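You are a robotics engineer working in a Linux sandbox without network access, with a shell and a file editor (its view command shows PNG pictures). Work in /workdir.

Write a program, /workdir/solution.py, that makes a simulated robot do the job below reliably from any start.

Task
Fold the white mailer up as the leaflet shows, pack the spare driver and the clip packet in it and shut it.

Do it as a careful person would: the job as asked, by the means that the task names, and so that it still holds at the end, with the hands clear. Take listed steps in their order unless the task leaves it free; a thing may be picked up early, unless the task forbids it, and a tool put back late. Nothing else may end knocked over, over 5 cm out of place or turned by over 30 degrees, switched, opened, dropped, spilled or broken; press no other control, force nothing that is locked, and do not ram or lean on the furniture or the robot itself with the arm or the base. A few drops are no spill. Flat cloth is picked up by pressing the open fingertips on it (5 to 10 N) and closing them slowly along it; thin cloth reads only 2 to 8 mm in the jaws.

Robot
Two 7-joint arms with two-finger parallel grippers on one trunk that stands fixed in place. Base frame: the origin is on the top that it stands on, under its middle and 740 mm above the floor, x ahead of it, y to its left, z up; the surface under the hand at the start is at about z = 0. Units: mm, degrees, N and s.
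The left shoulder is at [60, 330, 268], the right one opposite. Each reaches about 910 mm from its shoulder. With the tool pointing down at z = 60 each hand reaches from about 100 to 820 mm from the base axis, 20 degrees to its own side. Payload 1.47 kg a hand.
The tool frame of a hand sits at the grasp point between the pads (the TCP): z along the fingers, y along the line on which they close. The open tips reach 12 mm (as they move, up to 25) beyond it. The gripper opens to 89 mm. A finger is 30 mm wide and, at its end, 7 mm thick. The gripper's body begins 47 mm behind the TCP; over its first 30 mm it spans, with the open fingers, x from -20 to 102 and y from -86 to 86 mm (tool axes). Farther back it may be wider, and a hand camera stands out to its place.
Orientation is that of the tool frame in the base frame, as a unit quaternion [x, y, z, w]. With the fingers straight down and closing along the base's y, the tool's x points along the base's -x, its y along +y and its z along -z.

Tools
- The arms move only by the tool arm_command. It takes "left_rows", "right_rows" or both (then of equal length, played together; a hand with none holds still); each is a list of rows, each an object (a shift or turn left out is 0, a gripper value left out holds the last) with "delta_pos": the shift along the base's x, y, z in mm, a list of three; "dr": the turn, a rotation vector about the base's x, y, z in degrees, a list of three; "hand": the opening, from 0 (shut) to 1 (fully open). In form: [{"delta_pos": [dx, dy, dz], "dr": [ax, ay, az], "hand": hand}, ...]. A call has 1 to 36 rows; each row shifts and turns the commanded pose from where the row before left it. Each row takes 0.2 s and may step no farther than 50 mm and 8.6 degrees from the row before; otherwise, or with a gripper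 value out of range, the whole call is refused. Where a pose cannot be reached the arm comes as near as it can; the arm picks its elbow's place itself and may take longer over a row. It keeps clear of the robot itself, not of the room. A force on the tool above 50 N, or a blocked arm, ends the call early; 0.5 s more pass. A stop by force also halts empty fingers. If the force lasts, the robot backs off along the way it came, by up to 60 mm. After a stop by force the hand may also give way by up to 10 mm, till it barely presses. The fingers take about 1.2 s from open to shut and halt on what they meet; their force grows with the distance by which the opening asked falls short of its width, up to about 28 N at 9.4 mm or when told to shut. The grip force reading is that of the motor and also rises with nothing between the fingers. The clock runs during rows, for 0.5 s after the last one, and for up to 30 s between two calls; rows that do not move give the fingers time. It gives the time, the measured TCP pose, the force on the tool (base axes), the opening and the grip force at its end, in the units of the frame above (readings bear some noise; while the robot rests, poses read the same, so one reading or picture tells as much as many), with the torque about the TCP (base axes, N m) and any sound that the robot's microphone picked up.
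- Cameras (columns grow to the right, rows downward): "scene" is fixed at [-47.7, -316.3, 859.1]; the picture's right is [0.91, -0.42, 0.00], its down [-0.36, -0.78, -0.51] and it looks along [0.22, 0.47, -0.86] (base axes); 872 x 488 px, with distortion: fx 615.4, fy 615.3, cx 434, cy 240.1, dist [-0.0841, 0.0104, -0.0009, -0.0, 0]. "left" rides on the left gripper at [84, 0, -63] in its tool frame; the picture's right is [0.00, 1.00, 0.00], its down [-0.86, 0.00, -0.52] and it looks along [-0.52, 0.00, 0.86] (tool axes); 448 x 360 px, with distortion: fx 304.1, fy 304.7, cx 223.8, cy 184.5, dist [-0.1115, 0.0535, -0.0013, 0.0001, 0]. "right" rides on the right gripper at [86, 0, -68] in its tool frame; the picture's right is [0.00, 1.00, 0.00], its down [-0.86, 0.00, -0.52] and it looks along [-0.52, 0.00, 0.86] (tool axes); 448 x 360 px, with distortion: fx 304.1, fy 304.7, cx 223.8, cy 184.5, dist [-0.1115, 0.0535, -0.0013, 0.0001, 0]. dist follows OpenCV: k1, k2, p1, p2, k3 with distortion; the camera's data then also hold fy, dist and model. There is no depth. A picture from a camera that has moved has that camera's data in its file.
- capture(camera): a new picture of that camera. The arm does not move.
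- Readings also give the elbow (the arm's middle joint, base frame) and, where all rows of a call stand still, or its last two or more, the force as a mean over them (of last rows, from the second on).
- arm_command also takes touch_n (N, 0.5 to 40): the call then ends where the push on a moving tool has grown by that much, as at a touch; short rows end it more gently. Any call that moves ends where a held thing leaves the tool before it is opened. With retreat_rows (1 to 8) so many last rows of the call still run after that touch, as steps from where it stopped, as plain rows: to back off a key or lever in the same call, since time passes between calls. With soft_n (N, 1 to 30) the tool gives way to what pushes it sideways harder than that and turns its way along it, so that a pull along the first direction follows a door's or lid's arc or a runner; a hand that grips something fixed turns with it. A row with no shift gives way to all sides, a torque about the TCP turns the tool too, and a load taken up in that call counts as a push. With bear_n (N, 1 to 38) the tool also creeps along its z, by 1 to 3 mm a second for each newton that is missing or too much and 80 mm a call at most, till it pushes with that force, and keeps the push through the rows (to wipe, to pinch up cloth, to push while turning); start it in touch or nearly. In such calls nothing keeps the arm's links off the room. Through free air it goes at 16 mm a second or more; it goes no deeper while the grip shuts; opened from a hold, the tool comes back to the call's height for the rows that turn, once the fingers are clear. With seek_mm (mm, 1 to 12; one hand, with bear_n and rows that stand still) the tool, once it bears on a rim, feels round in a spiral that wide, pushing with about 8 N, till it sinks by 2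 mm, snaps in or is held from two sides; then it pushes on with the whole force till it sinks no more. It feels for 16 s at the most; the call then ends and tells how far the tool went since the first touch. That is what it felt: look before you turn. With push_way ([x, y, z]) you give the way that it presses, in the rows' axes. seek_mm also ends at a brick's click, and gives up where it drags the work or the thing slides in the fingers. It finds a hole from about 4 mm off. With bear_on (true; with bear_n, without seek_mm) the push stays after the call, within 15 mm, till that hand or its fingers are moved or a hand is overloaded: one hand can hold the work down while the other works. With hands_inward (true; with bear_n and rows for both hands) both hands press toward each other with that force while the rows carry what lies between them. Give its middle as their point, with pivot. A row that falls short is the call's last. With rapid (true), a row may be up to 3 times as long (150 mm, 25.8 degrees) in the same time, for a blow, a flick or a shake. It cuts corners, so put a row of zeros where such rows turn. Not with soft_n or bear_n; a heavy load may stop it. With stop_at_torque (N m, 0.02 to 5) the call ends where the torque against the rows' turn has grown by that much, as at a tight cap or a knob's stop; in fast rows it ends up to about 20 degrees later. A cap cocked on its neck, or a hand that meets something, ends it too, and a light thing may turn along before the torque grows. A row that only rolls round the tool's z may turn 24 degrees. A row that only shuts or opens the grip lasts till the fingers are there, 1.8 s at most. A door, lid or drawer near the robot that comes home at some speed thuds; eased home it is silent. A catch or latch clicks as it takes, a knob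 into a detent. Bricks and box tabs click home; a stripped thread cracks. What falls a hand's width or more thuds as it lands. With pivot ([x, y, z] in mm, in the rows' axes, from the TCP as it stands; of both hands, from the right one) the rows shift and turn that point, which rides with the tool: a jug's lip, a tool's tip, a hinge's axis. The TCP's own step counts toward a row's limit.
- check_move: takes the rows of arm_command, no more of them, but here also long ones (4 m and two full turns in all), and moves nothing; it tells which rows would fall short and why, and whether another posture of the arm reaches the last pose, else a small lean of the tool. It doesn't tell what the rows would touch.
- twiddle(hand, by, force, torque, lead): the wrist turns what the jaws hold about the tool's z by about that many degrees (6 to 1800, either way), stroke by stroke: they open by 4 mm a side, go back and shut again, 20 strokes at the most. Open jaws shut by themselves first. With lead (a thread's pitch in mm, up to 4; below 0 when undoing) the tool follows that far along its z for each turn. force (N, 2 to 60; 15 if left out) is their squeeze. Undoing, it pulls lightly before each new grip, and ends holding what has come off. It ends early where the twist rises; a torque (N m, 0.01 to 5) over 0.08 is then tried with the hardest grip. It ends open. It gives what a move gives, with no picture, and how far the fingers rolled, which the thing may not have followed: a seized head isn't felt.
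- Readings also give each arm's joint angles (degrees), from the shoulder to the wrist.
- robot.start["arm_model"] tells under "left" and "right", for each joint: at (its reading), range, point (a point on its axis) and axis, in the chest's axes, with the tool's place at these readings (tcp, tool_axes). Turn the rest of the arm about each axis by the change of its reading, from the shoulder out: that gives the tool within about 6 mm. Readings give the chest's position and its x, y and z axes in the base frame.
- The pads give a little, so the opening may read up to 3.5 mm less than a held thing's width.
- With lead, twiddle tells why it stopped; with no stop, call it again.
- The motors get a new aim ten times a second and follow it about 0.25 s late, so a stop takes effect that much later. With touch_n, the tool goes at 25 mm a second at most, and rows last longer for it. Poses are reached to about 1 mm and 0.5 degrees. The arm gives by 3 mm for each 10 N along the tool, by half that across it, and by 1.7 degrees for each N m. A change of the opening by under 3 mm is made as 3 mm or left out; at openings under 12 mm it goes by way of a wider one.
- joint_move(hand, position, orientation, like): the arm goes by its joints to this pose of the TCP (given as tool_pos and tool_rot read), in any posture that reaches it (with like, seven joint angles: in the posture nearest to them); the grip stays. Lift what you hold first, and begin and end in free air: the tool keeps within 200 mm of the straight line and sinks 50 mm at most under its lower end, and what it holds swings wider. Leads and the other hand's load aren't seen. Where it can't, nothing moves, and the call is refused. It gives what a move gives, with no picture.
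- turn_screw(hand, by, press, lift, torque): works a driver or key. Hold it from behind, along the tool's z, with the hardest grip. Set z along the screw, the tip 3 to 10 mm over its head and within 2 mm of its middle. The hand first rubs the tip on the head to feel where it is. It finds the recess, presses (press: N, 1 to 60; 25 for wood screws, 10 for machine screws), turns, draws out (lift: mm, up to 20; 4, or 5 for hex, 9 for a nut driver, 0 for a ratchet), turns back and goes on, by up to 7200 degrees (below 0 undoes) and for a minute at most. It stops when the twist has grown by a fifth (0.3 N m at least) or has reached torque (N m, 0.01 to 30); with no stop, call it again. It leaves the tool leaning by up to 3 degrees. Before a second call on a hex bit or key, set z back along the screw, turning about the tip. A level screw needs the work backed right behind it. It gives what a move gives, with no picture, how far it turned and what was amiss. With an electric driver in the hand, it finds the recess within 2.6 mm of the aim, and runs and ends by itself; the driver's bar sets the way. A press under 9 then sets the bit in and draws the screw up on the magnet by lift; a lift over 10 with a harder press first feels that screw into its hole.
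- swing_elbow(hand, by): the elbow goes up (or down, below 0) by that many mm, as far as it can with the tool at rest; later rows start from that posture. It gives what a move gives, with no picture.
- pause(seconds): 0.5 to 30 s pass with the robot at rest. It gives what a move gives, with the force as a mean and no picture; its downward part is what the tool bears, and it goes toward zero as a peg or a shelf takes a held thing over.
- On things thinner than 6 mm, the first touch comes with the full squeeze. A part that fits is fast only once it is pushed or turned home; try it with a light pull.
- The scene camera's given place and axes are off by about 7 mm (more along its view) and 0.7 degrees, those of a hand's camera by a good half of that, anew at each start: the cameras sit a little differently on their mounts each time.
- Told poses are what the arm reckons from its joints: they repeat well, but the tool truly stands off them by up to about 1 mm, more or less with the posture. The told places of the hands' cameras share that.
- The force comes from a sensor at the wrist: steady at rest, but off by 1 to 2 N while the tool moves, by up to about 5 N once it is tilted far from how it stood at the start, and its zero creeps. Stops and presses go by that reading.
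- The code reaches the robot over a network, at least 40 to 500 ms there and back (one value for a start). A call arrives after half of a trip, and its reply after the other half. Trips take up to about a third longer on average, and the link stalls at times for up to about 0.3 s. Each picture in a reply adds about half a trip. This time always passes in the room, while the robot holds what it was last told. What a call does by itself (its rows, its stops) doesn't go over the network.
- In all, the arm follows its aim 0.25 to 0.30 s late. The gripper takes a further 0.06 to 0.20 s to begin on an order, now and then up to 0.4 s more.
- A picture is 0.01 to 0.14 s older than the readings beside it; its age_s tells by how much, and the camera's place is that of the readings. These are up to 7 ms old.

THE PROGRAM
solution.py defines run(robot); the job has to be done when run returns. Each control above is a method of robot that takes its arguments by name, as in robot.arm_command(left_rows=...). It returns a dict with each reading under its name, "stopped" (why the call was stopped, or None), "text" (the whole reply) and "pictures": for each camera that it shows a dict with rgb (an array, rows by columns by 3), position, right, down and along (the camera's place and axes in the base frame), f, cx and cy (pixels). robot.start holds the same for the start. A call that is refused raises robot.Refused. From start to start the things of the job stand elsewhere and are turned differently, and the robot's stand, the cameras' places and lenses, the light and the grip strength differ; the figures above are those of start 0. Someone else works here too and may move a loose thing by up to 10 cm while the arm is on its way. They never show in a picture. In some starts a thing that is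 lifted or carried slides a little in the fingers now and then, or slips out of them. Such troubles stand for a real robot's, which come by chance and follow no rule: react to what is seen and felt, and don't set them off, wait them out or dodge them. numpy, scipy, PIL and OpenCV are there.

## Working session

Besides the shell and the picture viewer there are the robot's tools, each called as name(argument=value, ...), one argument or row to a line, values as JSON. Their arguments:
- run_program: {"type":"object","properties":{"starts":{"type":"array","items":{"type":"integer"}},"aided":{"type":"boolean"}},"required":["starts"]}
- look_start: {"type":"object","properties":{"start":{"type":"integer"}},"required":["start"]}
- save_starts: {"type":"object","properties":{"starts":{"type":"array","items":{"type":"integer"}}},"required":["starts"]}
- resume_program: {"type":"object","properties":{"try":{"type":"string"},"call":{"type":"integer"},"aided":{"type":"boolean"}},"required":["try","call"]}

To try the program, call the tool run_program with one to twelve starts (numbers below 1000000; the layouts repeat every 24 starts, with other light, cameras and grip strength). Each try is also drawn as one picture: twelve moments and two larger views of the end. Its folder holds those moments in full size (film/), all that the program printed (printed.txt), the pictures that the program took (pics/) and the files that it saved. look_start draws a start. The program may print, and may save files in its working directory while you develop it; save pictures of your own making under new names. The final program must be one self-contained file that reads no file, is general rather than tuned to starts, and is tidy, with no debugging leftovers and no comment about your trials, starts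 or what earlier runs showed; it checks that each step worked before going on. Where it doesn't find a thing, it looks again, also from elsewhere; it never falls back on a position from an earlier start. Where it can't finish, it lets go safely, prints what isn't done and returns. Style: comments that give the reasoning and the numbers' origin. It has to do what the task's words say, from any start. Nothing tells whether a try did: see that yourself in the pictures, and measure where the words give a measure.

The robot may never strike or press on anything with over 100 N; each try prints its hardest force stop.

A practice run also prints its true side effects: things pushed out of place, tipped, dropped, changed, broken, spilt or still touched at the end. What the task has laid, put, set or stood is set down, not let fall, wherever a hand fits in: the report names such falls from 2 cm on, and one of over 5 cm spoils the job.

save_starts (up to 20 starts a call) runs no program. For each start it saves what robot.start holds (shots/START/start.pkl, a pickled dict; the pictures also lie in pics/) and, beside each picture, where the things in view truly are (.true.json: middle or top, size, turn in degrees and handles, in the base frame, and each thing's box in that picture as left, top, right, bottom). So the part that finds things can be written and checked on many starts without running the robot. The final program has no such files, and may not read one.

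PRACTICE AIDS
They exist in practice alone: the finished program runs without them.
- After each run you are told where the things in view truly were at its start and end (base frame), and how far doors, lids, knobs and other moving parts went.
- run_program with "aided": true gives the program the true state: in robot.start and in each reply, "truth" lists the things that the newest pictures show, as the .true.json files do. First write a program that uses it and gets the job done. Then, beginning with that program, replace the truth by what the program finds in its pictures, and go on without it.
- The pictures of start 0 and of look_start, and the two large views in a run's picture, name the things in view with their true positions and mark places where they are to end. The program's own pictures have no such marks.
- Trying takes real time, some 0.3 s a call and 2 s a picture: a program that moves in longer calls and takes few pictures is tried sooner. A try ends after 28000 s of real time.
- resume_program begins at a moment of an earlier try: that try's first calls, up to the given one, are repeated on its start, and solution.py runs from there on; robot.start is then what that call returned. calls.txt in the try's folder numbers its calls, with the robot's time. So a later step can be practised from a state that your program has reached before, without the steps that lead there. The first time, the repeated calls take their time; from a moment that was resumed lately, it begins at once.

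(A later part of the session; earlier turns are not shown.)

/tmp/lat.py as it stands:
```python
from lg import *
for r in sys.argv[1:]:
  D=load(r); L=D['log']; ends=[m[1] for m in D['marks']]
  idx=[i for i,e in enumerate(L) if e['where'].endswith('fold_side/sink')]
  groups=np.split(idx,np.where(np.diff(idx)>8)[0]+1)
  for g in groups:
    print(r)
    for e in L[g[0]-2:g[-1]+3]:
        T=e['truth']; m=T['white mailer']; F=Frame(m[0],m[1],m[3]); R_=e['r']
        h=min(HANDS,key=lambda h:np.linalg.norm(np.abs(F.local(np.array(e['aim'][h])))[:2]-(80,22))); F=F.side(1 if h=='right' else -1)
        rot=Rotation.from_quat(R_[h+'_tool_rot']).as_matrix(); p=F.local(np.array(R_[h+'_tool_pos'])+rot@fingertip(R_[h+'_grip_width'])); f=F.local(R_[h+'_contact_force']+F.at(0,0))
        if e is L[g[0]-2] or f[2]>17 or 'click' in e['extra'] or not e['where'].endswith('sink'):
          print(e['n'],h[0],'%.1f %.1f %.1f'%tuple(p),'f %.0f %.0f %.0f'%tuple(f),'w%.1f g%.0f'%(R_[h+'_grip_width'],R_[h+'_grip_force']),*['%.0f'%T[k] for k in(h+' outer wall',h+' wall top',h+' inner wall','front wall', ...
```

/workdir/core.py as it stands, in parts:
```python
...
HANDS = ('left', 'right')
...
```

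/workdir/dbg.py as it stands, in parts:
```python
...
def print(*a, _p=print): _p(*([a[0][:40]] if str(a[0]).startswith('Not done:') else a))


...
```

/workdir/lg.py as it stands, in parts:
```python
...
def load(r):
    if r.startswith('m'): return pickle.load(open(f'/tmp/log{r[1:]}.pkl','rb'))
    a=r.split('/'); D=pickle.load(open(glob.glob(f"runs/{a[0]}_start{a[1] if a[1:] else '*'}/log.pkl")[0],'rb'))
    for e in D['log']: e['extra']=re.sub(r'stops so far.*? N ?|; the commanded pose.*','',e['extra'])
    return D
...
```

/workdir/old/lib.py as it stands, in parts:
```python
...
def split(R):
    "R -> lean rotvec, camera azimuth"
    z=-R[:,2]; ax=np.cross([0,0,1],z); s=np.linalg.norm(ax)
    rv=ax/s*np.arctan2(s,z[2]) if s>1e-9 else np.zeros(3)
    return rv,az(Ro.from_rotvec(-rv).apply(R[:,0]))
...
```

run_program(
  starts=[37,39,43,46,47,41,50,51],
  aided=true,
)

```text
start 37: the program ran to its end; ended at 925 s after 468 calls; force stops 0; side effects: none; picture: runs/059_start37/film.png
truly, at the start (base frame, mm): white mailer middle [137.0, -154.0, 2.0], turned -102.0 degrees; spare driver middle [168.0, 160.0, 11.0], turned 41.0 degrees; white mailer inside top [141.0, -155.0, 3.0], turned -102.0 degrees; clip packet middle [248.0, -499.0, 9.0], turned -85.0 degrees; leaflet middle [524.0, -144.0, 133.0], turned -93.0 degrees; white mailer left lid wing middle [312.0, -93.0, 2.0], turned to 0.0 degrees (shut 90.0, open 0.0); white mailer left back ear middle [234.0, -71.0, 2.0], turned to 0.0 degrees (shut 90.0, open 0.0); white mailer tuck flap middle [367.0, -201.0, 2.0], turned to -0.0 degrees (shut 90.0, open 0.0); white mailer lid middle [293.0, -186.0, 2.0], turned to -0.0 degrees (shut 90.0, open 0.0); white mailer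 back wall middle [216.0, -171.0, 2.0], turned to -0.0 degrees (shut 90.0, open 0.0); white mailer left inner wall middle [174.0, 26.0, 2.0], turned to -0.0 degrees (shut 90.0, open 0.0); white mailer left wall top middle [167.0, -8.0, 2.0], turned to -0.0 degrees (shut 90.0, open 0.0); white mailer left outer wall middle [160.0, -42.0, 2.0], turned to -0.0 degrees (shut 90.0, open 0.0); white mailer right lid wing middle [274.0, -279.0, 2.0], turned to 0.0 degrees (shut 90.0, open 0.0); white mailer right back ear middle [194.0, -269.0, 2.0], turned to 0.0 degrees (shut 90.0, open 0.0); white mailer left front ear middle [80.0, -39.0, 2.0], turned to -0.0 degrees (shut 90.0, open 0.0)
truly, at the end (base frame, mm): 
truly, parts that move: white mailer left lid wing turns from 90 (shut) to 0 (open) degrees: 0 at the start, -0.8 to 172 on the way, 95.3 at the end; white mailer left back ear turns from 90 (shut) to 0 (open) degrees: 0 at the start, -2.5 to 152.4 on the way, 89.4 at the end; white mailer tuck flap turns from 90 (shut) to 0 (open) degrees: -0 at the start, -33 to 121.7 on the way, 88.1 at the end; white mailer lid turns from 90 (shut) to 0 (open) degrees: -0 at the start, -13.5 to 91.5 on the way, 91.5 at the end; white mailer back wall turns from 90 (shut) to 0 (open) degrees: -0 at the start, -0.1 to 136.4 on the way, 91.2 at the end; white mailer left inner wall turns from 90 (shut) to 0 (open) degrees: -0 at the start, -0 to 128.7 on the way, 88.6 at the end; white mailer left wall top turns from 90 (shut) to 0 (open) degrees: -0 at the start, -0.6 to 94.6 on the way, 90.7 at the end; white mailer left outer wall turns from 90 (shut) to 0 (open) degrees: -0 at the start, -5.8 to 90.5 on the way, 89.6 at the end
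The mailer is packed and shut.
end #468 925s (296 -18 -89) bw=91 fw=89 lbe=89 lfe=89 liw=89 llw=95 low=90 lwt=91 l=92 rbe=89 rfe=89 riw=91 rlw=96 row=90 rwt=88 tf=88 1607

start 39: the program ran to its end; ended at 904 s after 478 calls; force stops 0; side effects: none; picture: runs/059_start39/film.png
truly, at the start (base frame, mm): white mailer middle [140.0, 175.0, 2.0], turned -57.0 degrees; spare driver middle [175.0, 524.0, 11.0], turned -131.0 degrees; white mailer inside top [144.0, 177.0, 3.0], turned -57.0 degrees; clip packet middle [99.0, -60.0, 9.0], turned 171.0 degrees; leaflet middle [516.0, 185.0, 133.0], turned -96.0 degrees; white mailer right lid wing middle [325.0, 182.0, 2.0], turned to 0.0 degrees (shut 90.0, open 0.0); white mailer right inner wall middle [241.0, 21.0, 2.0], turned to -0.0 degrees (shut 90.0, open 0.0); white mailer right back ear middle [262.0, 133.0, 2.0], turned to 0.0 degrees (shut 90.0, open 0.0); white mailer right wall top middle [223.0, 49.0, 2.0], turned to -0.0 degrees (shut 90.0, open 0.0); white mailer right outer wall middle [203.0, 78.0, 2.0], turned to -0.0 degrees (shut 90.0, open 0.0); white mailer tuck flap middle [337.0, 303.0, 2.0], turned to -0.0 degrees (shut 90.0, open 0.0); white mailer lid middle [274.0, 262.0, 2.0], turned to -0.0 degrees (shut 90.0, open 0.0); white mailer back wall middle [208.0, 219.0, 2.0], turned to -0.0 degrees (shut 90.0, open 0.0)
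truly, at the end (base frame, mm): white mailer middle [301.0, 18.0, 2.0], turned -92.0 degrees; spare driver middle [304.0, 51.0, 14.0], turned -4.0 degrees; white mailer inside top [305.0, 18.0, 3.0], turned -92.0 degrees; clip packet middle [300.0, -10.0, 12.0], turned -3.0 degrees
truly, parts that move: white mailer right lid wing turns from 90 (shut) to 0 (open) degrees: 0 at the start, -1.4 to 172 on the way, 96.5 at the end; white mailer right inner wall turns from 90 (shut) to 0 (open) degrees: -0 at the start, -0 to 128 on the way, 89 at the end; white mailer right back ear turns from 90 (shut) to 0 (open) degrees: 0 at the start, -2.3 to 149 on the way, 89.4 at the end; white mailer right wall top turns from 90 (shut) to 0 (open) degrees: -0 at the start, -0 to 94.6 on the way, 90.3 at the end; white mailer right outer wall turns from 90 (shut) to 0 (open) degrees: -0 at the start, -0 to 90.5 on the way, 89.6 at the end; white mailer tuck flap turns from 90 (shut) to 0 (open) degrees: -0 at the start, -33.4 to 115.6 on the way, 88.1 at the end; white mailer lid turns from 90 (shut) to 0 (open) degrees: -0 at the start, -13.4 to 91.5 on the way, 91.5 at the end; white mailer back wall turns from 90 (shut) to 0 (open) degrees: -0 at the start, -0.1 to 136.3 on the way, 91.2 at the end
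The mailer is packed and shut.
end #478 904s (301 18 -92) bw=91 fw=89 lbe=89 lfe=90 liw=99 llw=98 low=90 lwt=80 l=92 rbe=89 rfe=89 riw=89 rlw=96 row=90 rwt=90 tf=88 1731

start 43: the program ran to its end; ended at 1024 s after 502 calls; force stops 0; side effects: none; picture: runs/059_start43/film.png
truly, at the start (base frame, mm): white mailer middle [74.0, 164.0, 2.0], turned -90.0 degrees; spare driver middle [60.0, 615.0, 11.0], turned 146.0 degrees; white mailer inside top [78.0, 164.0, 3.0], turned -90.0 degrees; clip packet middle [160.0, -75.0, 9.0], turned 74.0 degrees; leaflet middle [507.0, 162.0, 133.0], turned -81.0 degrees; white mailer tuck flap middle [309.0, 163.0, 2.0], turned to -0.0 degrees (shut 90.0, open 0.0); white mailer lid middle [234.0, 163.0, 2.0], turned to -0.0 degrees (shut 90.0, open 0.0); white mailer right back ear middle [152.0, 63.0, 2.0], turned to 0.0 degrees (shut 90.0, open 0.0); white mailer left lid wing middle [234.0, 258.0, 2.0], turned to 0.0 degrees (shut 90.0, open 0.0); white mailer back wall middle [155.0, 164.0, 2.0], turned to -0.0 degrees (shut 90.0, open 0.0)
truly, at the end (base frame, mm): white mailer middle [300.0, 17.0, 2.0], turned -91.0 degrees; spare driver middle [304.0, 50.0, 14.0], turned 179.0 degrees; white mailer inside top [304.0, 17.0, 3.0], turned -91.0 degrees; clip packet middle [301.0, -10.0, 12.0], turned 180.0 degrees
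truly, parts that move: white mailer tuck flap turns from 90 (shut) to 0 (open) degrees: -0 at the start, -33.3 to 119.6 on the way, 88.1 at the end; white mailer lid turns from 90 (shut) to 0 (open) degrees: -0 at the start, -13.7 to 91.5 on the way, 91.5 at the end; white mailer right back ear turns from 90 (shut) to 0 (open) degrees: 0 at the start, -2.5 to 150.4 on the way, 89.4 at the end; white mailer left lid wing turns from 90 (shut) to 0 (open) degrees: 0 at the start, -1.4 to 172 on the way, 95.7 at the end; white mailer back wall turns from 90 (shut) to 0 (open) degrees: -0 at the start, -0.1 to 136.4 on the way, 91.2 at the end; white mailer left inner wall turns from 90 (shut) to 0 (open) degrees: -0 at the start, -0 to 127.1 on the way, 90.8 at the end; white mailer left back ear turns from 90 (shut) to 0 (open) degrees: 0 at the start, -1.3 to 151.8 on the way, 89.4 at the end; white mailer right inner wall turns from 90 (shut) to 0 (open) degrees: -0 at the start, -0 to 127.5 on the way, 88.7 at the end
8 #365 739s (303 20 -90) bw=89 fw=90 lbe=89 lfe=89 liw=88 low=90 lwt=91 rbe=89 rfe=89 riw=86 row=90 rwt=93 tf=4
Could not pack the spare driver: the spare driver has been moved.
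The mailer is packed and shut.
end #502 1023s (300 17 -91) llw=96 l=92 riw=89 rlw=96 rwt=91 tf=88 1740

start 46: the program ran to its end; ended at 1024 s after 476 calls; force stops 0; side effects: none; picture: runs/059_start46/film.png
truly, at the start (base frame, mm): white mailer middle [95.0, 155.0, 2.0], turned -104.0 degrees; spare driver middle [300.0, 402.0, 11.0], turned -128.0 degrees; white mailer inside top [99.0, 154.0, 3.0], turned -104.0 degrees; clip packet middle [130.0, -121.0, 9.0], turned 71.0 degrees; white mailer tuck flap middle [323.0, 99.0, 2.0], turned to -0.0 degrees (shut 90.0, open 0.0); leaflet middle [521.0, 240.0, 133.0], turned -96.0 degrees; white mailer lid middle [250.0, 117.0, 2.0], turned to -0.0 degrees (shut 90.0, open 0.0); white mailer right lid wing middle [227.0, 25.0, 2.0], turned to 0.0 degrees (shut 90.0, open 0.0); white mailer left lid wing middle [272.0, 209.0, 2.0], turned to 0.0 degrees (shut 90.0, open 0.0); white mailer back wall middle [174.0, 136.0, 2.0], turned to -0.0 degrees (shut 90.0, open 0.0); white mailer right back ear middle [148.0, 38.0, 2.0], turned to 0.0 degrees (shut 90.0, open 0.0); white mailer left back ear middle [196.0, 235.0, 2.0], turned to 0.0 degrees (shut 90.0, open 0.0)
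truly, at the end (base frame, mm): white mailer middle [299.0, 20.0, 2.0], turned -93.0 degrees; spare driver middle [305.0, 52.0, 14.0], turned -4.0 degrees; white mailer inside top [303.0, 19.0, 3.0], turned -93.0 degrees; clip packet middle [300.0, -9.0, 12.0], turned 177.0 degrees; leaflet middle [521.0, 240.0, 133.0], turned -96.0 degrees
truly, parts that move: white mailer tuck flap turns from 90 (shut) to 0 (open) degrees: -0 at the start, -33.6 to 115.2 on the way, 88.1 at the end; white mailer lid turns from 90 (shut) to 0 (open) degrees: -0 at the start, -13.6 to 91.5 on the way, 91.5 at the end; white mailer right lid wing turns from 90 (shut) to 0 (open) degrees: 0 at the start, -1.4 to 172 on the way, 101.7 at the end; white mailer left lid wing turns from 90 (shut) to 0 (open) degrees: 0 at the start, -1.5 to 172 on the way, 101.6 at the end; white mailer back wall turns from 90 (shut) to 0 (open) degrees: -0 at the start, -0.1 to 136.3 on the way, 91.2 at the end; white mailer right back ear turns from 90 (shut) to 0 (open) degrees: 0 at the start, -1.3 to 150.6 on the way, 89.4 at the end; white mailer left back ear turns from 90 (shut) to 0 (open) degrees: 0 at the start, -2.3 to 152.1 on the way, 89.4 at the end; white mailer left inner wall turns from 90 (shut) to 0 (open) degrees: -0 at the start, -0 to 127.5 on the way, 90.4 at the end
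The mailer is packed and shut.
end #476 1023s (299 20 -93) bw=91 fw=89 lbe=89 lfe=90 liw=90 llw=102 low=90 lwt=89 l=92 rbe=89 rfe=89 riw=89 rlw=102 row=90 rwt=91 tf=88 1912

start 47: the program ran to its end; ended at 1062 s after 515 calls; force stops 0; side effects: none; picture: runs/059_start47/film.png
truly, at the start (base frame, mm): white mailer middle [114.0, -165.0, 2.0], turned -89.0 degrees; spare driver middle [198.0, 90.0, 11.0], turned 177.0 degrees; white mailer inside top [118.0, -165.0, 3.0], turned -89.0 degrees; clip packet middle [17.0, -561.0, 9.0], turned 22.0 degrees; leaflet middle [501.0, -257.0, 133.0], turned -92.0 degrees; white mailer tuck flap middle [348.0, -161.0, 2.0], turned to -0.0 degrees (shut 90.0, open 0.0); white mailer left lid wing middle [271.0, -67.0, 2.0], turned to 0.0 degrees (shut 90.0, open 0.0); white mailer lid middle [273.0, -162.0, 2.0], turned to -0.0 degrees (shut 90.0, open 0.0); white mailer left back ear middle [191.0, -62.0, 2.0], turned to 0.0 degrees (shut 90.0, open 0.0); white mailer back wall middle [195.0, -164.0, 2.0], turned to -0.0 degrees (shut 90.0, open 0.0); white mailer right lid wing middle [275.0, -257.0, 2.0], turned to 0.0 degrees (shut 90.0, open 0.0); white mailer left outer wall middle [112.0, -50.0, 2.0], turned to -0.0 degrees (shut 90.0, open 0.0); white mailer left wall top middle [111.0, -15.0, 2.0], turned to -0.0 degrees (shut 90.0, open 0.0); white mailer right back ear middle [195.0, -265.0, 2.0], turned to 0.0 degrees (shut 90.0, open 0.0); white mailer left inner wall middle [110.0, 19.0, 2.0], turned to -0.0 degrees (shut 90.0, open 0.0); white mailer right outer wall middle [116.0, -280.0, 2.0], turned to -0.0 degrees (shut 90.0, open 0.0)
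truly, at the end (base frame, mm): leaflet middle [501.0, -257.0, 133.0], turned -92.0 degrees
truly, parts that move: white mailer tuck flap turns from 90 (shut) to 0 (open) degrees: -0 at the start, -34.2 to 115.2 on the way, 88.1 at the end; white mailer left lid wing turns from 90 (shut) to 0 (open) degrees: 0 at the start, -1.4 to 172 on the way, 96.5 at the end; white mailer lid turns from 90 (shut) to 0 (open) degrees: -0 at the start, -13.2 to 91.5 on the way, 91.5 at the end; white mailer left back ear turns from 90 (shut) to 0 (open) degrees: 0 at the start, -2.7 to 151 on the way, 89.4 at the end; white mailer back wall turns from 90 (shut) to 0 (open) degrees: -0 at the start, -0 to 136.5 on the way, 91.2 at the end; white mailer right lid wing turns from 90 (shut) to 0 (open) degrees: 0 at the start, -1.5 to 172 on the way, 101.6 at the end; white mailer left outer wall turns from 90 (shut) to 0 (open) degrees: -0 at the start, -5.4 to 90.5 on the way, 89.6 at the end; white mailer left wall top turns from 90 (shut) to 0 (open) degrees: -0 at the start, -0.6 to 94.6 on the way, 90.3 at the end
8 #359 736s (307 -20 -90) bw=89 fw=89 lbe=89 lfe=89 liw=86 low=90 lwt=94 rbe=89 rfe=89 riw=88 row=90 rwt=91 tf=4
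Could not pack the spare driver: the spare driver is not in the jaws.
8 #380 773s (307 -20 -90)
Could not pack the spare driver: the spare driver is not in the jaws.
The mailer is packed and shut.
end #515 1061s (301 -19 -88) liw=89 llw=96 lwt=90 l=92 riw=91 rlw=102 rwt=88 tf=88 1925

start 41: the program ran to its end; ended at 172 s after 65 calls; force stops 0; side effects: none; picture: runs/059_start41/film.png
truly, at the start (base frame, mm): white mailer middle [122.0, -175.0, 2.0], turned 127.0 degrees; spare driver middle [185.0, -573.0, 11.0], turned -94.0 degrees; white mailer inside top [119.0, -177.0, 3.0], turned 127.0 degrees; clip packet middle [37.0, 135.0, 9.0], turned 83.0 degrees; white mailer left front ear middle [246.0, -208.0, 2.0], turned to -0.0 degrees (shut 90.0, open 0.0); white mailer front wall middle [186.0, -126.0, 2.0], turned to 0.0 degrees (shut 90.0, open 0.0); white mailer right front ear middle [124.0, -46.0, 2.0], turned to -0.0 degrees (shut 90.0, open 0.0); white mailer left outer wall middle [191.0, -267.0, 2.0], turned to -0.0 degrees (shut 90.0, open 0.0); white mailer left wall top middle [212.0, -294.0, 2.0], turned to -0.0 degrees (shut 90.0, open 0.0); white mailer left inner wall middle [232.0, -322.0, 2.0], turned to -0.0 degrees (shut 90.0, open 0.0)
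truly, at the end (base frame, mm): white mailer middle [122.0, -175.0, 2.0], turned 127.0 degrees; spare driver middle [185.0, -573.0, 11.0], turned -94.0 degrees; white mailer inside top [119.0, -177.0, 3.0], turned 127.0 degrees; clip packet middle [37.0, 135.0, 9.0], turned 83.0 degrees; white mailer left inner wall middle [232.0, -322.0, 2.0], turned to -0.0 degrees (shut 90.0, open 0.0); white mailer left wall top middle [212.0, -294.0, 2.0], turned to -0.0 degrees (shut 90.0, open 0.0); white mailer left outer wall middle [191.0, -267.0, 2.0], turned to -0.0 degrees (shut 90.0, open 0.0); white mailer left back ear middle [120.0, -303.0, 2.0], turned to 0.0 degrees (shut 90.0, open 0.0)
truly, parts that move: white mailer left front ear turns from 90 (shut) to 0 (open) degrees: -0 at the start, -0 to -0 on the way, -0 at the end; white mailer front wall turns from 90 (shut) to 0 (open) degrees: 0 at the start, 0 to 0 on the way, 0 at the end; white mailer right front ear turns from 90 (shut) to 0 (open) degrees: -0 at the start, -0 to -0 on the way, -0 at the end; white mailer left outer wall turns from 90 (shut) to 0 (open) degrees: -0 at the start, -0 to -0 on the way, -0 at the end; white mailer left wall top turns from 90 (shut) to 0 (open) degrees: -0 at the start, -0 to -0 on the way, -0 at the end; white mailer left inner wall turns from 90 (shut) to 0 (open) degrees: -0 at the start, -0 to -0 on the way, -0 at the end; white mailer left back ear turns from 90 (shut) to 0 (open) degrees: 0 at the start, 0 to 0 on the way, 0 at the end; white mailer right outer wall turns from 90 (shut) to 0 (open) degrees: -0 at the start, -0 to -0 on the way, -0 at the end
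0 #24 39s (122 -175 127)
Could not find the things: there is no room to fold the mailer.
0 #44 90s (122 -175 127)
Could not find the things: there is no room to fold the mailer.
0 #64 143s (122 -175 127)
Could not find the things: there is no room to fold the mailer.
Not done: find the things, draw the blan
end #65 143s (122 -175 127) 323

start 50: the program ran to its end; ended at 1026 s after 474 calls; force stops 0; side effects: none; picture: runs/059_start50/film.png
truly, at the start (base frame, mm): white mailer middle [63.0, 157.0, 2.0], turned -96.0 degrees; spare driver middle [256.0, 322.0, 11.0], turned 6.0 degrees; clip packet middle [75.0, -150.0, 9.0], turned -78.0 degrees; leaflet middle [511.0, 124.0, 133.0], turned -85.0 degrees; white mailer tuck flap middle [296.0, 133.0, 2.0], turned to -0.0 degrees (shut 90.0, open 0.0); white mailer right lid wing middle [212.0, 46.0, 2.0], turned to 0.0 degrees (shut 90.0, open 0.0); white mailer left lid wing middle [231.0, 235.0, 2.0], turned to 0.0 degrees (shut 90.0, open 0.0); white mailer lid middle [222.0, 140.0, 2.0], turned to -0.0 degrees (shut 90.0, open 0.0)
truly, at the end (base frame, mm): white mailer middle [302.0, 17.0, 2.0], turned -91.0 degrees; spare driver middle [304.0, 49.0, 14.0], turned 179.0 degrees; white mailer inside top [306.0, 17.0, 3.0], turned -91.0 degrees; clip packet middle [302.0, -12.0, 12.0], turned -1.0 degrees
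truly, parts that move: white mailer tuck flap turns from 90 (shut) to 0 (open) degrees: -0 at the start, -33.9 to 115.2 on the way, 88.1 at the end; white mailer right lid wing turns from 90 (shut) to 0 (open) degrees: 0 at the start, -1.4 to 172 on the way, 98.6 at the end; white mailer left lid wing turns from 90 (shut) to 0 (open) degrees: 0 at the start, -1.5 to 172 on the way, 101.8 at the end; white mailer lid turns from 90 (shut) to 0 (open) degrees: -0 at the start, -13.6 to 91.5 on the way, 91.5 at the end; white mailer left inner wall turns from 90 (shut) to 0 (open) degrees: -0 at the start, -0 to 125.6 on the way, 90.9 at the end; white mailer right back ear turns from 90 (shut) to 0 (open) degrees: 0 at the start, -2.6 to 151.8 on the way, 89.4 at the end; white mailer right inner wall turns from 90 (shut) to 0 (open) degrees: -0 at the start, -0 to 127.9 on the way, 88.7 at the end; white mailer right wall top turns from 90 (shut) to 0 (open) degrees: -0 at the start, -0.6 to 94.6 on the way, 90.6 at the end
The mailer is packed and shut.
end #474 1025s (302 17 -91) bw=91 fw=89 lbe=89 lfe=89 liw=91 llw=102 low=90 lwt=88 l=92 rbe=89 rfe=89 riw=89 rlw=99 row=90 rwt=91 tf=88 1770

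start 51: the program ran to its end; ended at 1178 s after 531 calls; force stops 0; side effects: none; picture: runs/059_start51/film.png
truly, at the start (base frame, mm): white mailer middle [50.0, -172.0, 2.0], turned -76.0 degrees; spare driver middle [206.0, 195.0, 11.0], turned 35.0 degrees; white mailer inside top [54.0, -171.0, 3.0], turned -76.0 degrees; clip packet middle [165.0, -449.0, 9.0], turned -154.0 degrees; leaflet middle [493.0, -214.0, 133.0], turned -91.0 degrees; white mailer tuck flap middle [277.0, -114.0, 2.0], turned to -0.0 degrees (shut 90.0, open 0.0); white mailer left lid wing middle [181.0, -41.0, 2.0], turned to 0.0 degrees (shut 90.0, open 0.0); white mailer lid middle [204.0, -133.0, 2.0], turned to -0.0 degrees (shut 90.0, open 0.0); white mailer left back ear middle [102.0, -54.0, 2.0], turned to 0.0 degrees (shut 90.0, open 0.0); white mailer back wall middle [128.0, -152.0, 2.0], turned to -0.0 degrees (shut 90.0, open 0.0)
truly, at the end (base frame, mm): leaflet middle [493.0, -214.0, 133.0], turned -91.0 degrees
truly, parts that move: white mailer tuck flap turns from 90 (shut) to 0 (open) degrees: -0 at the start, -33.4 to 114.7 on the way, 88.1 at the end; white mailer left lid wing turns from 90 (shut) to 0 (open) degrees: 0 at the start, -1.5 to 172 on the way, 97.7 at the end; white mailer lid turns from 90 (shut) to 0 (open) degrees: -0 at the start, -13.2 to 91.5 on the way, 91.5 at the end; white mailer left back ear turns from 90 (shut) to 0 (open) degrees: 0 at the start, -1.3 to 150.5 on the way, 89.4 at the end; white mailer back wall turns from 90 (shut) to 0 (open) degrees: -0 at the start, -0 to 136.3 on the way, 91.2 at the end; white mailer right inner wall turns from 90 (shut) to 0 (open) degrees: -0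 at the start, -0 to 131.4 on the way, 99.8 at the end; white mailer right wall top turns from 90 (shut) to 0 (open) degrees: -0 at the start, -0.6 to 86.1 on the way, 79.2 at the end; white mailer right lid wing turns from 90 (shut) to 0 (open) degrees: 0 at the start, -1.5 to 172 on the way, 97.3 at the end
1 #27 69s (50 -172 -76)
Could not draw the blank out: the spare driver has been moved.
The mailer is packed and shut.
end #531 1177s (302 -18 -88) bw=91 fw=89 lbe=89 lfe=89 liw=91 llw=98 low=90 lwt=89 l=92 rbe=89 rfe=90 riw=100 rlw=97 row=90 rwt=79 tf=88 2053
```

```bash
cd /workdir && export OMP_NUM_THREADS=1 && cat lat.py | head -20; cat sl.py | head; cat mv.py | head; python lg.py 059/51 0:2000 | grep -n -A16 "press_wall/grip" | cut -d- -f2- | cut -c1-170 | head -50
```

```text
from lg import *
f=lambda v:' '.join('%.0f'%x for x in v).replace('-0','0')
for r in sys.argv[1:]:
    L=load(r)['log']
    for i,e in enumerate(L):
        if e['where'].endswith('latch/grip') and 'latch' not in L[i-1]['where']:
            j=i
            while 'latch' in L[j]['where']: j+=1
            e=L[i-1]; T=e['truth']; m=T['white mailer']; F=Frame(m[0],m[1],m[3])
            P={h:F.local(np.array(e['r'][h+'_tool_pos'])+Rotation.from_quat(e['r'][h+'_tool_rot']).as_matrix()@fingertip(max(0,e['r'][h+'_grip_width']))) for h in HANDS}
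            h=max(HANDS,key=lambda h:P[h][1]); c=[k for k in range(i,j) if 'click' in L[k]['extra']]
            print(r,i,h[0],'fw %.1f bw %.1f'%(T['front wall'],T['back wall']),'t',m[4],'hand',f(P[h]),'hold',f(P[OTHER[h]]),f(F.local(e['r'][OTHER[h]+'_contact_force']+F.at(0,0))),'|',*['%.0f/%.0f'%(L[k]['truth'][h+' wall top'],L[k]['truth'][h+' inner wall']) for k in (i-1,i,i+2,j-1)],'click %d/%d f%.0f %s'%(c[0]-i,j-i,L[c[0]-1]['r'][h+'_contact_force'][2],L[c[0]]['where'][-4:]) if c else 'NONE')
"""sl.py RUN/START..: item carries"""
from lg import *
for r in sys.argv[1:]:
    L=[e for e in load(r)['log'] if 'left_tool_pos' in e['r']]
    for i,e in enumerate(L):
        if e['where'].endswith('pick/grip'):
            h=min(HANDS,key=lambda h:e['r'][h+'_tool_pos'][2]); o=[]; t0=e['r']['time']; j=i
            while j==i or any(w in L[j]['where'] for w in('carry','set_down')):
                x=L[j]; p=x['r'][h+'_tool_pos']; o.append('%.1f(%.0f,%.0f,%.0f)w%.0f%s'%(x['r']['time']-t0,*p,x['r'][h+'_grip_width'],'!' if 'left the' in x['extra'] or 'thud' in x['extra'] else '')); j+=1
            print(r,e['n'],h[0],*o[:4],o[-1][:4])
"""mv.py RUN/START.. : when the leaflet moved; step marks"""
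from lg import *
for r in sys.argv[1:]:
    D=load(r); last=None; print(r,'marks',[(m[0],m[1]) for m in D['marks']])
    m=D['marks'][0][2]; print('  plan',np.round(m['plan'][0][:3]),np.round(m['plan'][1][:3]),m['plan'][2],{k:np.round(v[:3]).tolist() for k,v in m['plan'][3].items()},'leaflet seen',m['leaflet'] and np.round(m['leaflet'][:3]))
    seen=0
    for e in D['log']:
        v=e['truth'].get('leaflet')
        if v is None: continue
        v=np.array(v)
80 2 16)f(0 0 8)w3 R(79 22 30)f(-4 0 4)w11 riw=124 rwt=53 
303 press_wall/sink L(-80 2 16)f(0 0 8)w3 R(80 22 30)f(1 -3 12)w10 riw=122 rwt=57 
304 L(-80 2 16)f(0 0 8)w3 R(80 22 28)f(1 -2 15)w9 riw=120 rwt=59 
305 L(-80 2 16)f(0 0 8)w3 R(80 23 25)f(2 -1 16)w9 
306 L(-80 2 16)f(0 0 8)w3 R(80 23 23)f(1 0 16)w9 
307 L(-80 2 16)f(0 0 8)w3 R(80 23 21)f(2 -1 21)w9 rwt=61 
308 L(-80 2 16)f(0 0 8)w3 R(80 23 20)f(4 -2 28)w10 riw=114 rwt=66 
309 L(-80 2 16)f(0 0 8)w3 R(80 22 19)f(5 -4 34)w10 riw=112 rwt=68 
310 L(-80 2 16)f(0 0 7)w3 R(80 22 19)f(6 -3 38)w10 
311 press_wall/wait L(-80 1 16)f(0 0 8)w3 R(80 21 18)f(5 -3 37)w10 riw=110 rwt=70 
312 latch/press_wall L(-80 2 16)f(2 -1 7)w3 R(80 21 19)f(-5 2 1)w9 
80 2 16)f(2 0 7)w3 R(81 20 19)f(-3 1 3)w9 
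314 press_wall/sink L(-80 2 16)f(1 0 8)w3 R(81 21 19)f(0 -1 10)w9 
315 L(-80 2 16)f(2 0 6)w3 R(80 21 19)f(3 -3 19)w9 
316 L(-80 2 16)f(1 0 6)w3 R(80 21 19)f(5 -3 27)w9 
317 L(-80 2 16)f(1 0 7)w3 R(80 21 19)f(5 -4 35)w9 
318 L(-80 2 16)f(1 0 7)w3 R(80 21 19)f(6 -4 37)w9 
319 press_wall/wait L(-81 2 16)f(1 0 7)w3 R(80 21 19)f(5 -4 36)w9 
320 latch/press_wall L(-81 1 16)f(3 -1 6)w3 R(80 22 19)f(-6 2 1)w9 wm=303 19 2 -91 0 
321 fold_side/latch L(-81 2 16)f(4 0 6)w3 R(80 22 20)f(-6 2 0)w9 lbe=89 lfe=89 
322 latch/grip L(-81 3 17)f(-1 0 0)w14 R(80 21 22)f(-1 0 0)w9 wm=303 17 4 -90 1 lbe=87 riw=111 rwt=69 
323 L(-84 0 17)f(-1 0 0)w14 R(77 21 22)f(-1 0 0)w16 wm=304 14 2 -91 0 bw=81 rwt=61 fw=89 
81 3 17)f(0 0 0)w14 R(80 21 23)f(-1 0 1)w9 wm=303 17 2 -90 0 riw=118 
325 press_wall/sink L(-81 3 17)f(-1 0 0)w14 R(80 21 21)f(0 -1 4)w9 
326 L(-81 3 17)f(-1 0 0)w14 R(80 21 21)f(3 -1 12)w9 
327 L(-81 3 17)f(0 0 0)w14 R(80 21 21)f(4 -3 20)w9 
328 L(-80 3 17)f(0 0 0)w14 R(80 21 21)f(6 -3 27)w9 
329 L(-80 3 17)f(0 0 0)w14 R(80 21 20)f(7 -4 34)w10 riw=109 rwt=71 
330 L(-80 3 17)f(0 0 0)w14 R(80 21 19)f(6 -4 35)w10 riw=106 rwt=74 
331 L(-80 3 17)f(0 0 0)w14 R(80 21 19)f(6 -3 36)w10 riw=104 rwt=76 
332 press_wall/wait L(-80 3 17)f(0 0 0)w14 R(80 22 19)f(5 -2 35)w10 riw=100 rwt=80 heard: click
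333 latch/press_wall L(-85 7 17)f(0 0 0)w14 R(80 22 19)f(-1 0 0)w10 wm=299 13 2 -90 0 bw=86 
85 6 17)f(0 0 0)w14 R(80 22 20)f(-1 0 0)w10 
335 press_wall/sink L(-85 6 17)f(0 0 0)w14 R(80 22 19)f(1 -1 6)w10 
336 L(-85 6 17)f(0 0 0)w14 R(79 22 19)f(4 -3 16)w10 
337 L(-84 6 17)f(0 0 0)w14 R(80 22 19)f(6 -3 24)w10 
338 L(-84 6 17)f(0 0 0)w14 R(80 22 19)f(7 -4 31)w10 
339 L(-84 6 17)f(0 0 0)w14 R(80 22 18)f(7 -3 36)w10 
340 press_wall/wait L(-84 5 17)f(0 0 0)w14 R(80 21 18)f(6 -2 34)w10 wm=301 14 2 -90 0 bw=88 riw=95 rwt=86 
341 latch/press_wall L(-87 7 17)f(0 0 0)w14 R(80 22 19)f(-1 0 0)w10 wm=299 11 2 -90 0 
342 fold_side/grip L(-87 7 17)f(0 0 0)w14 R(80 21 20)f(-1 0 0)w40 
343 attempt/fold_side L(-87 7 17)f(0 0 0)w14 R(71 -9 110)f(0 0 1)w40 
344 release_ears/grip L(-87 7 17)f(0 0 0)w30 R(71 -8 110)f(0 0 0)w40 
345 hover/rise R(71 -8 110)f(0 0 0)w40 
346 swing/swing R(71 -8 110)f(0 0 0)w40 
347 hover/grip R(71 -8 110)f(0 0 0)w40 
348 hover/rise 
349 swing/swing 
350 hover/grip 
-
```

```bash
cd /workdir && export OMP_NUM_THREADS=1 && sed -i "s/e\['where'\].endswith('latch\/grip')/e['where'].endswith(('latch\/grip','press_wall\/grip'))/" lat.py && python lat.py 059/{37,39,43,46,47,50,51} | cut -c1-170; cat > /tmp/rim.py <<'E'
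from lg import *
for r in sys.argv[1:]:
    L=load(r)['log']
    for h in HANDS:
        last=0; o=[]; on=False
        for e in L:
            v=e['truth'].get(h+' wall top',0)
            if v>75: on=True
            if on and abs(v-last)>1.4: o.append('%d:%s=%.0f'%(e['n'],'/'.join(e['where'].split('/')[-2:]),v)); last=v
        print(r,h,*o)
E
PYTHONPATH=. python /tmp/rim.py 059/{39,51,50} | cut -c1-600
```

```text
059/37 268 r fw 90.6 bw 89.9 t 0 hand 77 25 32 hold -80 1 16 0 1 6 | 40/129 53/124 59/120 95/86 click 6/11 f18 sink
059/37 320 l fw 90.6 bw 90.1 t 0 hand -77 22 31 hold 80 -6 37 -1 -1 0 | 41/129 53/124 59/120 95/86 click 6/12 f19 sink
059/39 275 l fw 89.9 bw 86.5 t 0 hand -79 21 32 hold 79 1 17 0 0 5 | 43/127 51/125 59/120 88/93 click 8/11 f32 sink
059/39 331 r fw 90.0 bw 88.5 t 0 hand 78 20 31 hold -81 -7 37 2 0 0 | 43/128 54/123 60/120 95/86 click 6/11 f17 sink
059/43 276 l fw 89.3 bw 86.1 t 0 hand -78 22 32 hold 80 2 18 0 -1 6 | 44/127 55/123 60/119 95/86 click 6/12 f19 sink
059/43 332 r fw 89.8 bw 88.5 t 0 hand 78 23 32 hold -80 -6 37 0 0 0 | 44/128 55/123 60/120 95/86 click 6/12 f18 sink
059/46 275 l fw 90.2 bw 86.3 t 0 hand -78 22 30 hold 80 1 18 -2 0 6 | 44/128 53/124 60/120 95/86 click 6/12 f18 sink
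059/46 329 r fw 90.5 bw 88.5 t 0 hand 77 22 31 hold -80 -7 37 1 -1 0 | 43/128 55/123 60/120 95/86 click 6/11 f18 sink
059/47 271 r fw 88.6 bw 85.3 t 0 hand 77 22 31 hold -81 0 19 1 0 4 | 46/126 57/122 60/119 95/86 click 6/11 f16 sink
059/47 324 l fw 89.1 bw 88.4 t 0 hand -78 21 32 hold 80 -10 37 -1 0 0 | 47/126 54/123 60/120 95/86 click 6/12 f17 sink
059/50 272 l fw 89.4 bw 86.9 t 0 hand -79 22 32 hold 80 2 18 0 0 7 | 47/126 54/123 59/120 94/86 click 6/12 f18 sink
059/50 328 r fw 89.7 bw 88.5 t 0 hand 78 21 31 hold -81 -9 37 4 0 0 | 43/128 52/124 60/120 95/86 click 6/11 f18 sink
059/51 301 r fw 92.6 bw 87.9 t 0 hand 76 22 32 hold -80 2 16 -1 0 8 | 36/131 53/124 59/120 86/94 click 30/40 f36 wait
059/51 385 l fw 89.1 bw 88.6 t 0 hand -78 22 32 hold 80 -9 37 0 0 1 | 42/129 56/122 60/119 93/87 click 7/11 f24 sinkTraceback (most recent call last):
  File "/tmp/rim.py", line 1, in <module>
    from lg import *
  File "/workdir/lg.py", line 3, in <module>
    from core import *
  File "/workdir/core.py", line 6, in <module>
    import cv2
ModuleNotFoundError: No module named 'cv2'
```

```bash
cd /workdir && export OMP_NUM_THREADS=1 PYTHONPATH=$PYTHONPATH:. && python /tmp/rim.py 059/{39,51,50} | cut -c1-600; python lat.py 054/{97,104,105,108,116,117,134,138} 052/{96,100,101,103,106,107,110} | awk 'NR%2==1' | cut -c1-170; python lg.py 059/39 275:288 | cut -c1-150; python lg.py 059/51 0:2000 | grep -A12 "hold_ears/grip" | cut -c1-150 | head -30
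```

```text
059/39 left 284:press_wall/sink=83 285:press_wall/wait=87 320:catch_edge/press=86 342:latch/press_wall=84 413:attempt/fold_wing=83 458:end/grip=81
059/39 right 338:press_wall/sink=84 339:press_wall/sink=88 340:press_wall/sink=94 421:end/grip=92
059/51 left 392:press_wall/sink=79 393:press_wall/sink=86 394:press_wall/sink=91 395:press_wall/wait=93 460:take_wall/grip=91 475:end/grip=90
059/51 right 331:press_wall/sink=76 332:press_wall/wait=80 340:press_wall/wait=86 378:crease_side/take_flap=84 399:end/grip=82 507:attempt/fold_tuck=81 517:attempt/shut_lid=79
059/50 left 279:press_wall/sink=81 280:press_wall/sink=89 281:press_wall/sink=93 342:end/grip=91 455:end/grip=89
059/50 right 335:press_wall/sink=81 336:press_wall/sink=89 337:press_wall/sink=93 418:end/grip=92
054/97 277 r fw 88.7 bw 86.1 t 0 hand 82 20 28 hold -80 1 18 0 0 5 | 61/117 61/119 61/119 95/86 click 6/12 f16 sink
054/104 272 r fw 88.9 bw 85.6 t 0 hand 77 23 31 hold -80 2 19 2 1 4 | 46/126 55/123 60/120 95/86 click 6/11 f17 sink
054/105 312 l fw 89.8 bw 85.8 t 0 hand -78 23 30 hold 80 3 19 -1 1 4 | 48/125 58/122 60/119 94/86 click 6/11 f19 sink
054/108 272 l fw 88.8 bw 86.1 t 0 hand -74 22 36 hold 81 2 19 0 0 6 | 94/68 94/68 94/69 90/91 click 26/31 f28 sink
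054/116 329 r fw 88.4 bw 85.4 t 0 hand 78 22 32 hold -81 1 19 1 0 6 | 44/127 55/123 60/119 95/86 click 6/12 f18 sink
054/117 368 l fw 89.5 bw 86.5 t 0 hand -76 24 32 hold 81 2 18 -4 0 5 | 47/126 54/123 60/120 95/86 click 6/11 f18 sink
054/134 296 l fw 91.3 bw 85.5 t 0 hand -77 24 32 hold 80 3 17 -1 0 6 | 43/128 56/122 60/120 70/110 NONE
054/134 440 r fw 89.8 bw 88.5 t 0 hand 79 23 31 hold -79 -8 37 -1 0 2 | 48/125 58/121 60/119 94/86 click 6/11 f18 sink
054/138 376 r fw 89.3 bw 88.5 t 0 hand 78 23 31 hold -80 -6 37 0 -1 0 | 44/127 51/125 58/121 95/86 click 6/11 f17 sink
052/96 356 r fw 90.6 bw 88.5 t 0 hand 77 24 31 hold -80 -5 37 1 0 0 | 44/128 54/123 60/120 95/86 click 5/11 f13 sink
052/100 349 r fw 90.1 bw 88.6 t 0 hand 77 22 31 hold -80 -8 37 1 1 0 | 40/129 56/122 60/119 95/86 click 6/12 f22 sink
052/101 323 r fw 89.5 bw 88.5 t 0 hand 78 23 31 hold -80 -8 37 2 1 0 | 48/126 54/123 60/119 95/86 click 6/11 f18 sink
052/103 395 l fw 90.0 bw 88.5 t 0 hand -77 22 31 hold 81 -9 37 -2 0 0 | 40/129 53/124 59/120 95/86 click 6/11 f18 sink
052/106 340 r fw 89.3 bw 88.5 t 0 hand 78 23 32 hold -80 -9 37 0 0 0 | 46/127 56/122 60/119 95/86 click 6/12 f19 sink
052/107 461 l fw 89.9 bw 88.5 t 0 hand -78 21 31 hold 80 -8 37 -3 -2 0 | 48/126 55/123 60/120 95/86 click 7/12 f22 sink
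052/110 372 r fw 90.6 bw 88.5 t 0 hand 79 23 31 hold -79 -8 37 3 0 0 | 45/127 54/123 59/120 95/86 click 6/11 f19 sink
275 attempt/fold_side L(-79 21 32)f(0 -1 9)w15 R(79 1 17)f(0 0 5)w3 wm=304 -21 2 -90 0 lbe=90 lfe=90 low=90 liw=127 lwt=43 
276 press_wall/grip L(-81 21 31)f(0 0 4)w11 R(79 1 17)f(0 0 5)w3 liw=125 lwt=51 
277 press_wall/sink L(-81 21 30)f(-5 -1 13)w10 R(79 1 17)f(0 0 5)w3 liw=122 lwt=56 
278 L(-81 21 27)f(-4 -1 13)w9 R(79 1 17)f(0 0 5)w3 liw=120 lwt=59 
279 L(-81 21 24)f(-4 -1 13)w9 R(79 1 17)f(0 0 5)w3 
280 L(-81 21 24)f(-4 -2 18)w9 R(80 1 17)f(0 0 5)w3 
281 L(-81 21 22)f(-4 -2 22)w9 R(80 1 17)f(0 0 5)w3 liw=119 lwt=61 
282 L(-81 21 21)f(-6 -2 28)w9 R(80 1 17)f(0 0 4)w3 
283 L(-81 21 20)f(-4 -2 32)w10 R(80 1 17)f(0 0 5)w3 liw=108 lwt=72 
284 L(-81 22 19)f(-5 -3 36)w10 R(80 1 17)f(0 0 5)w3 liw=97 lwt=83 heard: click
285 press_wall/wait L(-81 22 18)f(-5 -2 35)w10 R(80 0 17)f(0 0 5)w3 liw=93 lwt=87 
286 latch/press_wall L(-81 21 18)f(4 1 0)w10 R(81 2 17)f(-3 -3 5)w3 wm=302 -18 2 -90 0 
287 fold_side/grip L(-83 19 20)f(0 0 0)w40 R(81 1 17)f(-2 -1 5)w3 
288 attempt/fold_side L(-79 -15 110)f(0 0 0)w40 R(81 1 17)f(-1 -1 5)w3 
259 hold_ears/grip L(-80 24 22)f(0 0 0)w30 R(51 -49 36)f(-1 0 0)w3 lbe=87 bw=78 
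260 fold_side/hold_ears L(-82 1 27)f(0 1 0)w30 R(51 -48 36)f(0 0 0)w3 
261 end/grip L(-81 0 27)f(0 1 0)w30 R(51 -50 36)f(0 0 0)w30 fw=80 
262 rise/end L(-81 0 27)f(0 0 0)w30 R(150 -65 110)f(0 0 0)w30 
263 hover/rise L(-81 0 27)f(0 1 0)w30 
264 swing/swing L(-81 0 27)f(0 1 0)w30 
265 hover/grip L(-81 0 27)f(-1 1 0)w30 
266 hold_ears/grip L(-80 1 27)f(0 1 0)w3 lbe=89 lfe=89 
267 hold_ears/sink L(-80 0 27)f(-2 -1 5)w3 
268 L(-79 0 27)f(-3 -4 13)w3 lbe=92 lfe=92 
269 L(-78 0 27)f(-3 -4 18)w3 
270 L(-76 1 26)f(-2 -4 23)w4 lbe=95 lfe=95 
271 L(-76 2 24)f(-2 -3 26)w4 fw=83 
272 L(-75 2 22)f(-2 -3 28)w4 lbe=97 bw=81 fw=85 lfe=97 
273 L(-80 2 17)f(-1 0 19)w3 wm=306 19 2 -90 0 lbe=91 bw=87 fw=91 lfe=90 
274 hold_ears/press L(-80 2 16)f(1 3 8)w3 
275 L(-81 2 16)f(1 1 6)w3 
276 swing/swing L(-81 2 16)f(1 1 6)w3 
277 picture
278 hover/grip L(-81 2 16)f(0 1 7)w3 
```

```bash
cd /workdir && export OMP_NUM_THREADS=1 PYTHONPATH=$PYTHONPATH:. && python lg.py 059/43 277:288 l| cut -c1-150;  python lg.py 059/37 272:280 r| cut -c1-150; python sl.py 059/{47,43,51} | cut -c1-200; python lg.py 059/47 352:382 | cut -c1-200
```

```text
277 press_wall/grip L(-80 22 30)f(1 0 4)w10 liw=123 lwt=55 
278 press_wall/sink L(-80 22 30)f(-2 0 9)w9 liw=121 lwt=59 
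279 L(-80 22 26)f(-2 0 11)w9 
280 L(-80 22 24)f(-1 -1 10)w9 liw=119 lwt=61 
281 L(-80 22 21)f(-1 0 12)w9 
282 L(-81 22 20)f(-2 -2 19)w10 liw=112 lwt=68 
283 L(-80 22 18)f(-3 -2 23)w10 liw=98 lwt=82 heard: click
284 L(-80 22 17)f(-5 -4 29)w10 liw=92 lwt=88 
285 L(-80 22 16)f(-5 -4 35)w10 liw=88 lwt=93 
286 L(-80 22 16)f(-5 -2 38)w10 
287 press_wall/wait L(-80 22 15)f(-5 -2 38)w10 liw=86 lwt=95 
288 latch/press_wall L(-80 20 17)f(5 2 2)w10 wm=304 -19 2 -90 1 
272 press_wall/sink R(80 25 24)f(1 0 10)w9 
273 R(80 25 21)f(2 -1 13)w9 riw=119 rwt=61 
274 R(80 24 20)f(3 -1 18)w9 riw=112 rwt=68 
275 R(80 24 18)f(4 -2 22)w10 riw=98 rwt=83 heard: click
276 R(80 24 17)f(3 -4 28)w10 riw=93 rwt=87 
277 R(80 24 16)f(6 -5 36)w10 riw=88 rwt=92 
278 press_wall/wait R(79 24 15)f(5 -3 34)w10 riw=86 rwt=94 
279 latch/press_wall R(80 23 16)f(-4 1 2)w10 
280 fold_side/grip R(80 23 17)f(-1 0 1)w40 
059/47 32 l 0.0(204,90,36)w36 1.5(204,90,125)w36 3.6(326,320,124)w36 4.8(325,320,75)w36 11.3
059/47 357 l 0.0(325,321,36)w36 2.0(326,321,208)w29! 3.2(326,320,294)w29 3.2(
059/47 378 l 0.0(335,313,36)w36 2.0(335,313,240)w28! 4.0(335,314,294)w28 4.0(
059/47 399 l 0.0(370,343,36)w36 2.2(371,343,294)w36 5.8(303,-35,293)w36 8.7(303,-36,113)w36 16.6
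059/47 422 r 0.0(12,-564,30)w41 2.3(12,-564,293)w41 5.8(478,-412,458)w41 8.9(305,-6,293)w41 21.3
059/43 32 r 0.0(160,-70,30)w41 1.5(160,-70,123)w41 3.8(325,-320,123)w41 5.1(326,-320,70)w41 11.6
059/43 388 l 0.0(5,569,36)w36 2.2(5,570,294)w36 5.4(456,416,402)w36 7.7(299,34,293)w36 19.1
059/43 412 r 0.0(325,-321,30)w41 2.2(325,-321,293)w41 5.5(300,5,293)w41 8.4(300,4,107)w41 17.0
059/51 44 l 0.0(218,139,36)w36 1.6(218,139,124)w36 4.0(326,320,124)w36 5.4(326,320,76)w36 12.4
059/51 62 r 0.0(169,-457,28)w61 1.7(169,-457,119)w61 3.2(200,-551,118)w61 4.6(200,-549,67)w61 11.6
059/51 417 l 0.0(327,320,36)w36 2.6(327,320,294)w36 6.2(302,-35,294)w36 9.5(303,-35,113)w36 18.7
059/51 440 r 0.0(205,-542,31)w41 2.6(205,-541,293)w41 5.8(302,-4,292)w41 9.2(304,-5,108)w41 18.2
352 pick/travel L(-341 13 61)f(0 0 0)w66 
353 picture
354 in_hand/pick L(-341 14 39)f(0 1 0)w66 
355 L(-341 14 17)f(0 1 0)w66 
356 picture
357 pick/grip L(-341 12 12)f(0 1 0)w36 sd=320 321 11 180 0 
358 carry/rise L(-341 13 183)f(0 1 0)w29 sd=331 316 11 138 0 stopped in row 5 (left hand): the held thing left the tool
359 
360 swing/swing 
361 hover/grip 
362 swing/swing 
363 
364 picture
365 
366 
367 
368 picture
369 
370 picture
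371 hover/grip 
372 swing/swing 
373 pick/travel L(-337 24 62)f(0 1 0)w66 
374 picture
375 in_hand/pick L(-336 24 39)f(0 1 -1)w66 
376 L(-337 24 17)f(0 1 -1)w66 
377 picture
378 pick/grip L(-337 24 12)f(0 1 0)w36 
379 carry/rise L(-337 23 215)f(0 1 -1)w28 sd=365 341 11 -172 0 stopped in row 5 (left hand): the held thing left the tool
380 
381 swing/swing 
382 hover/grip 
```

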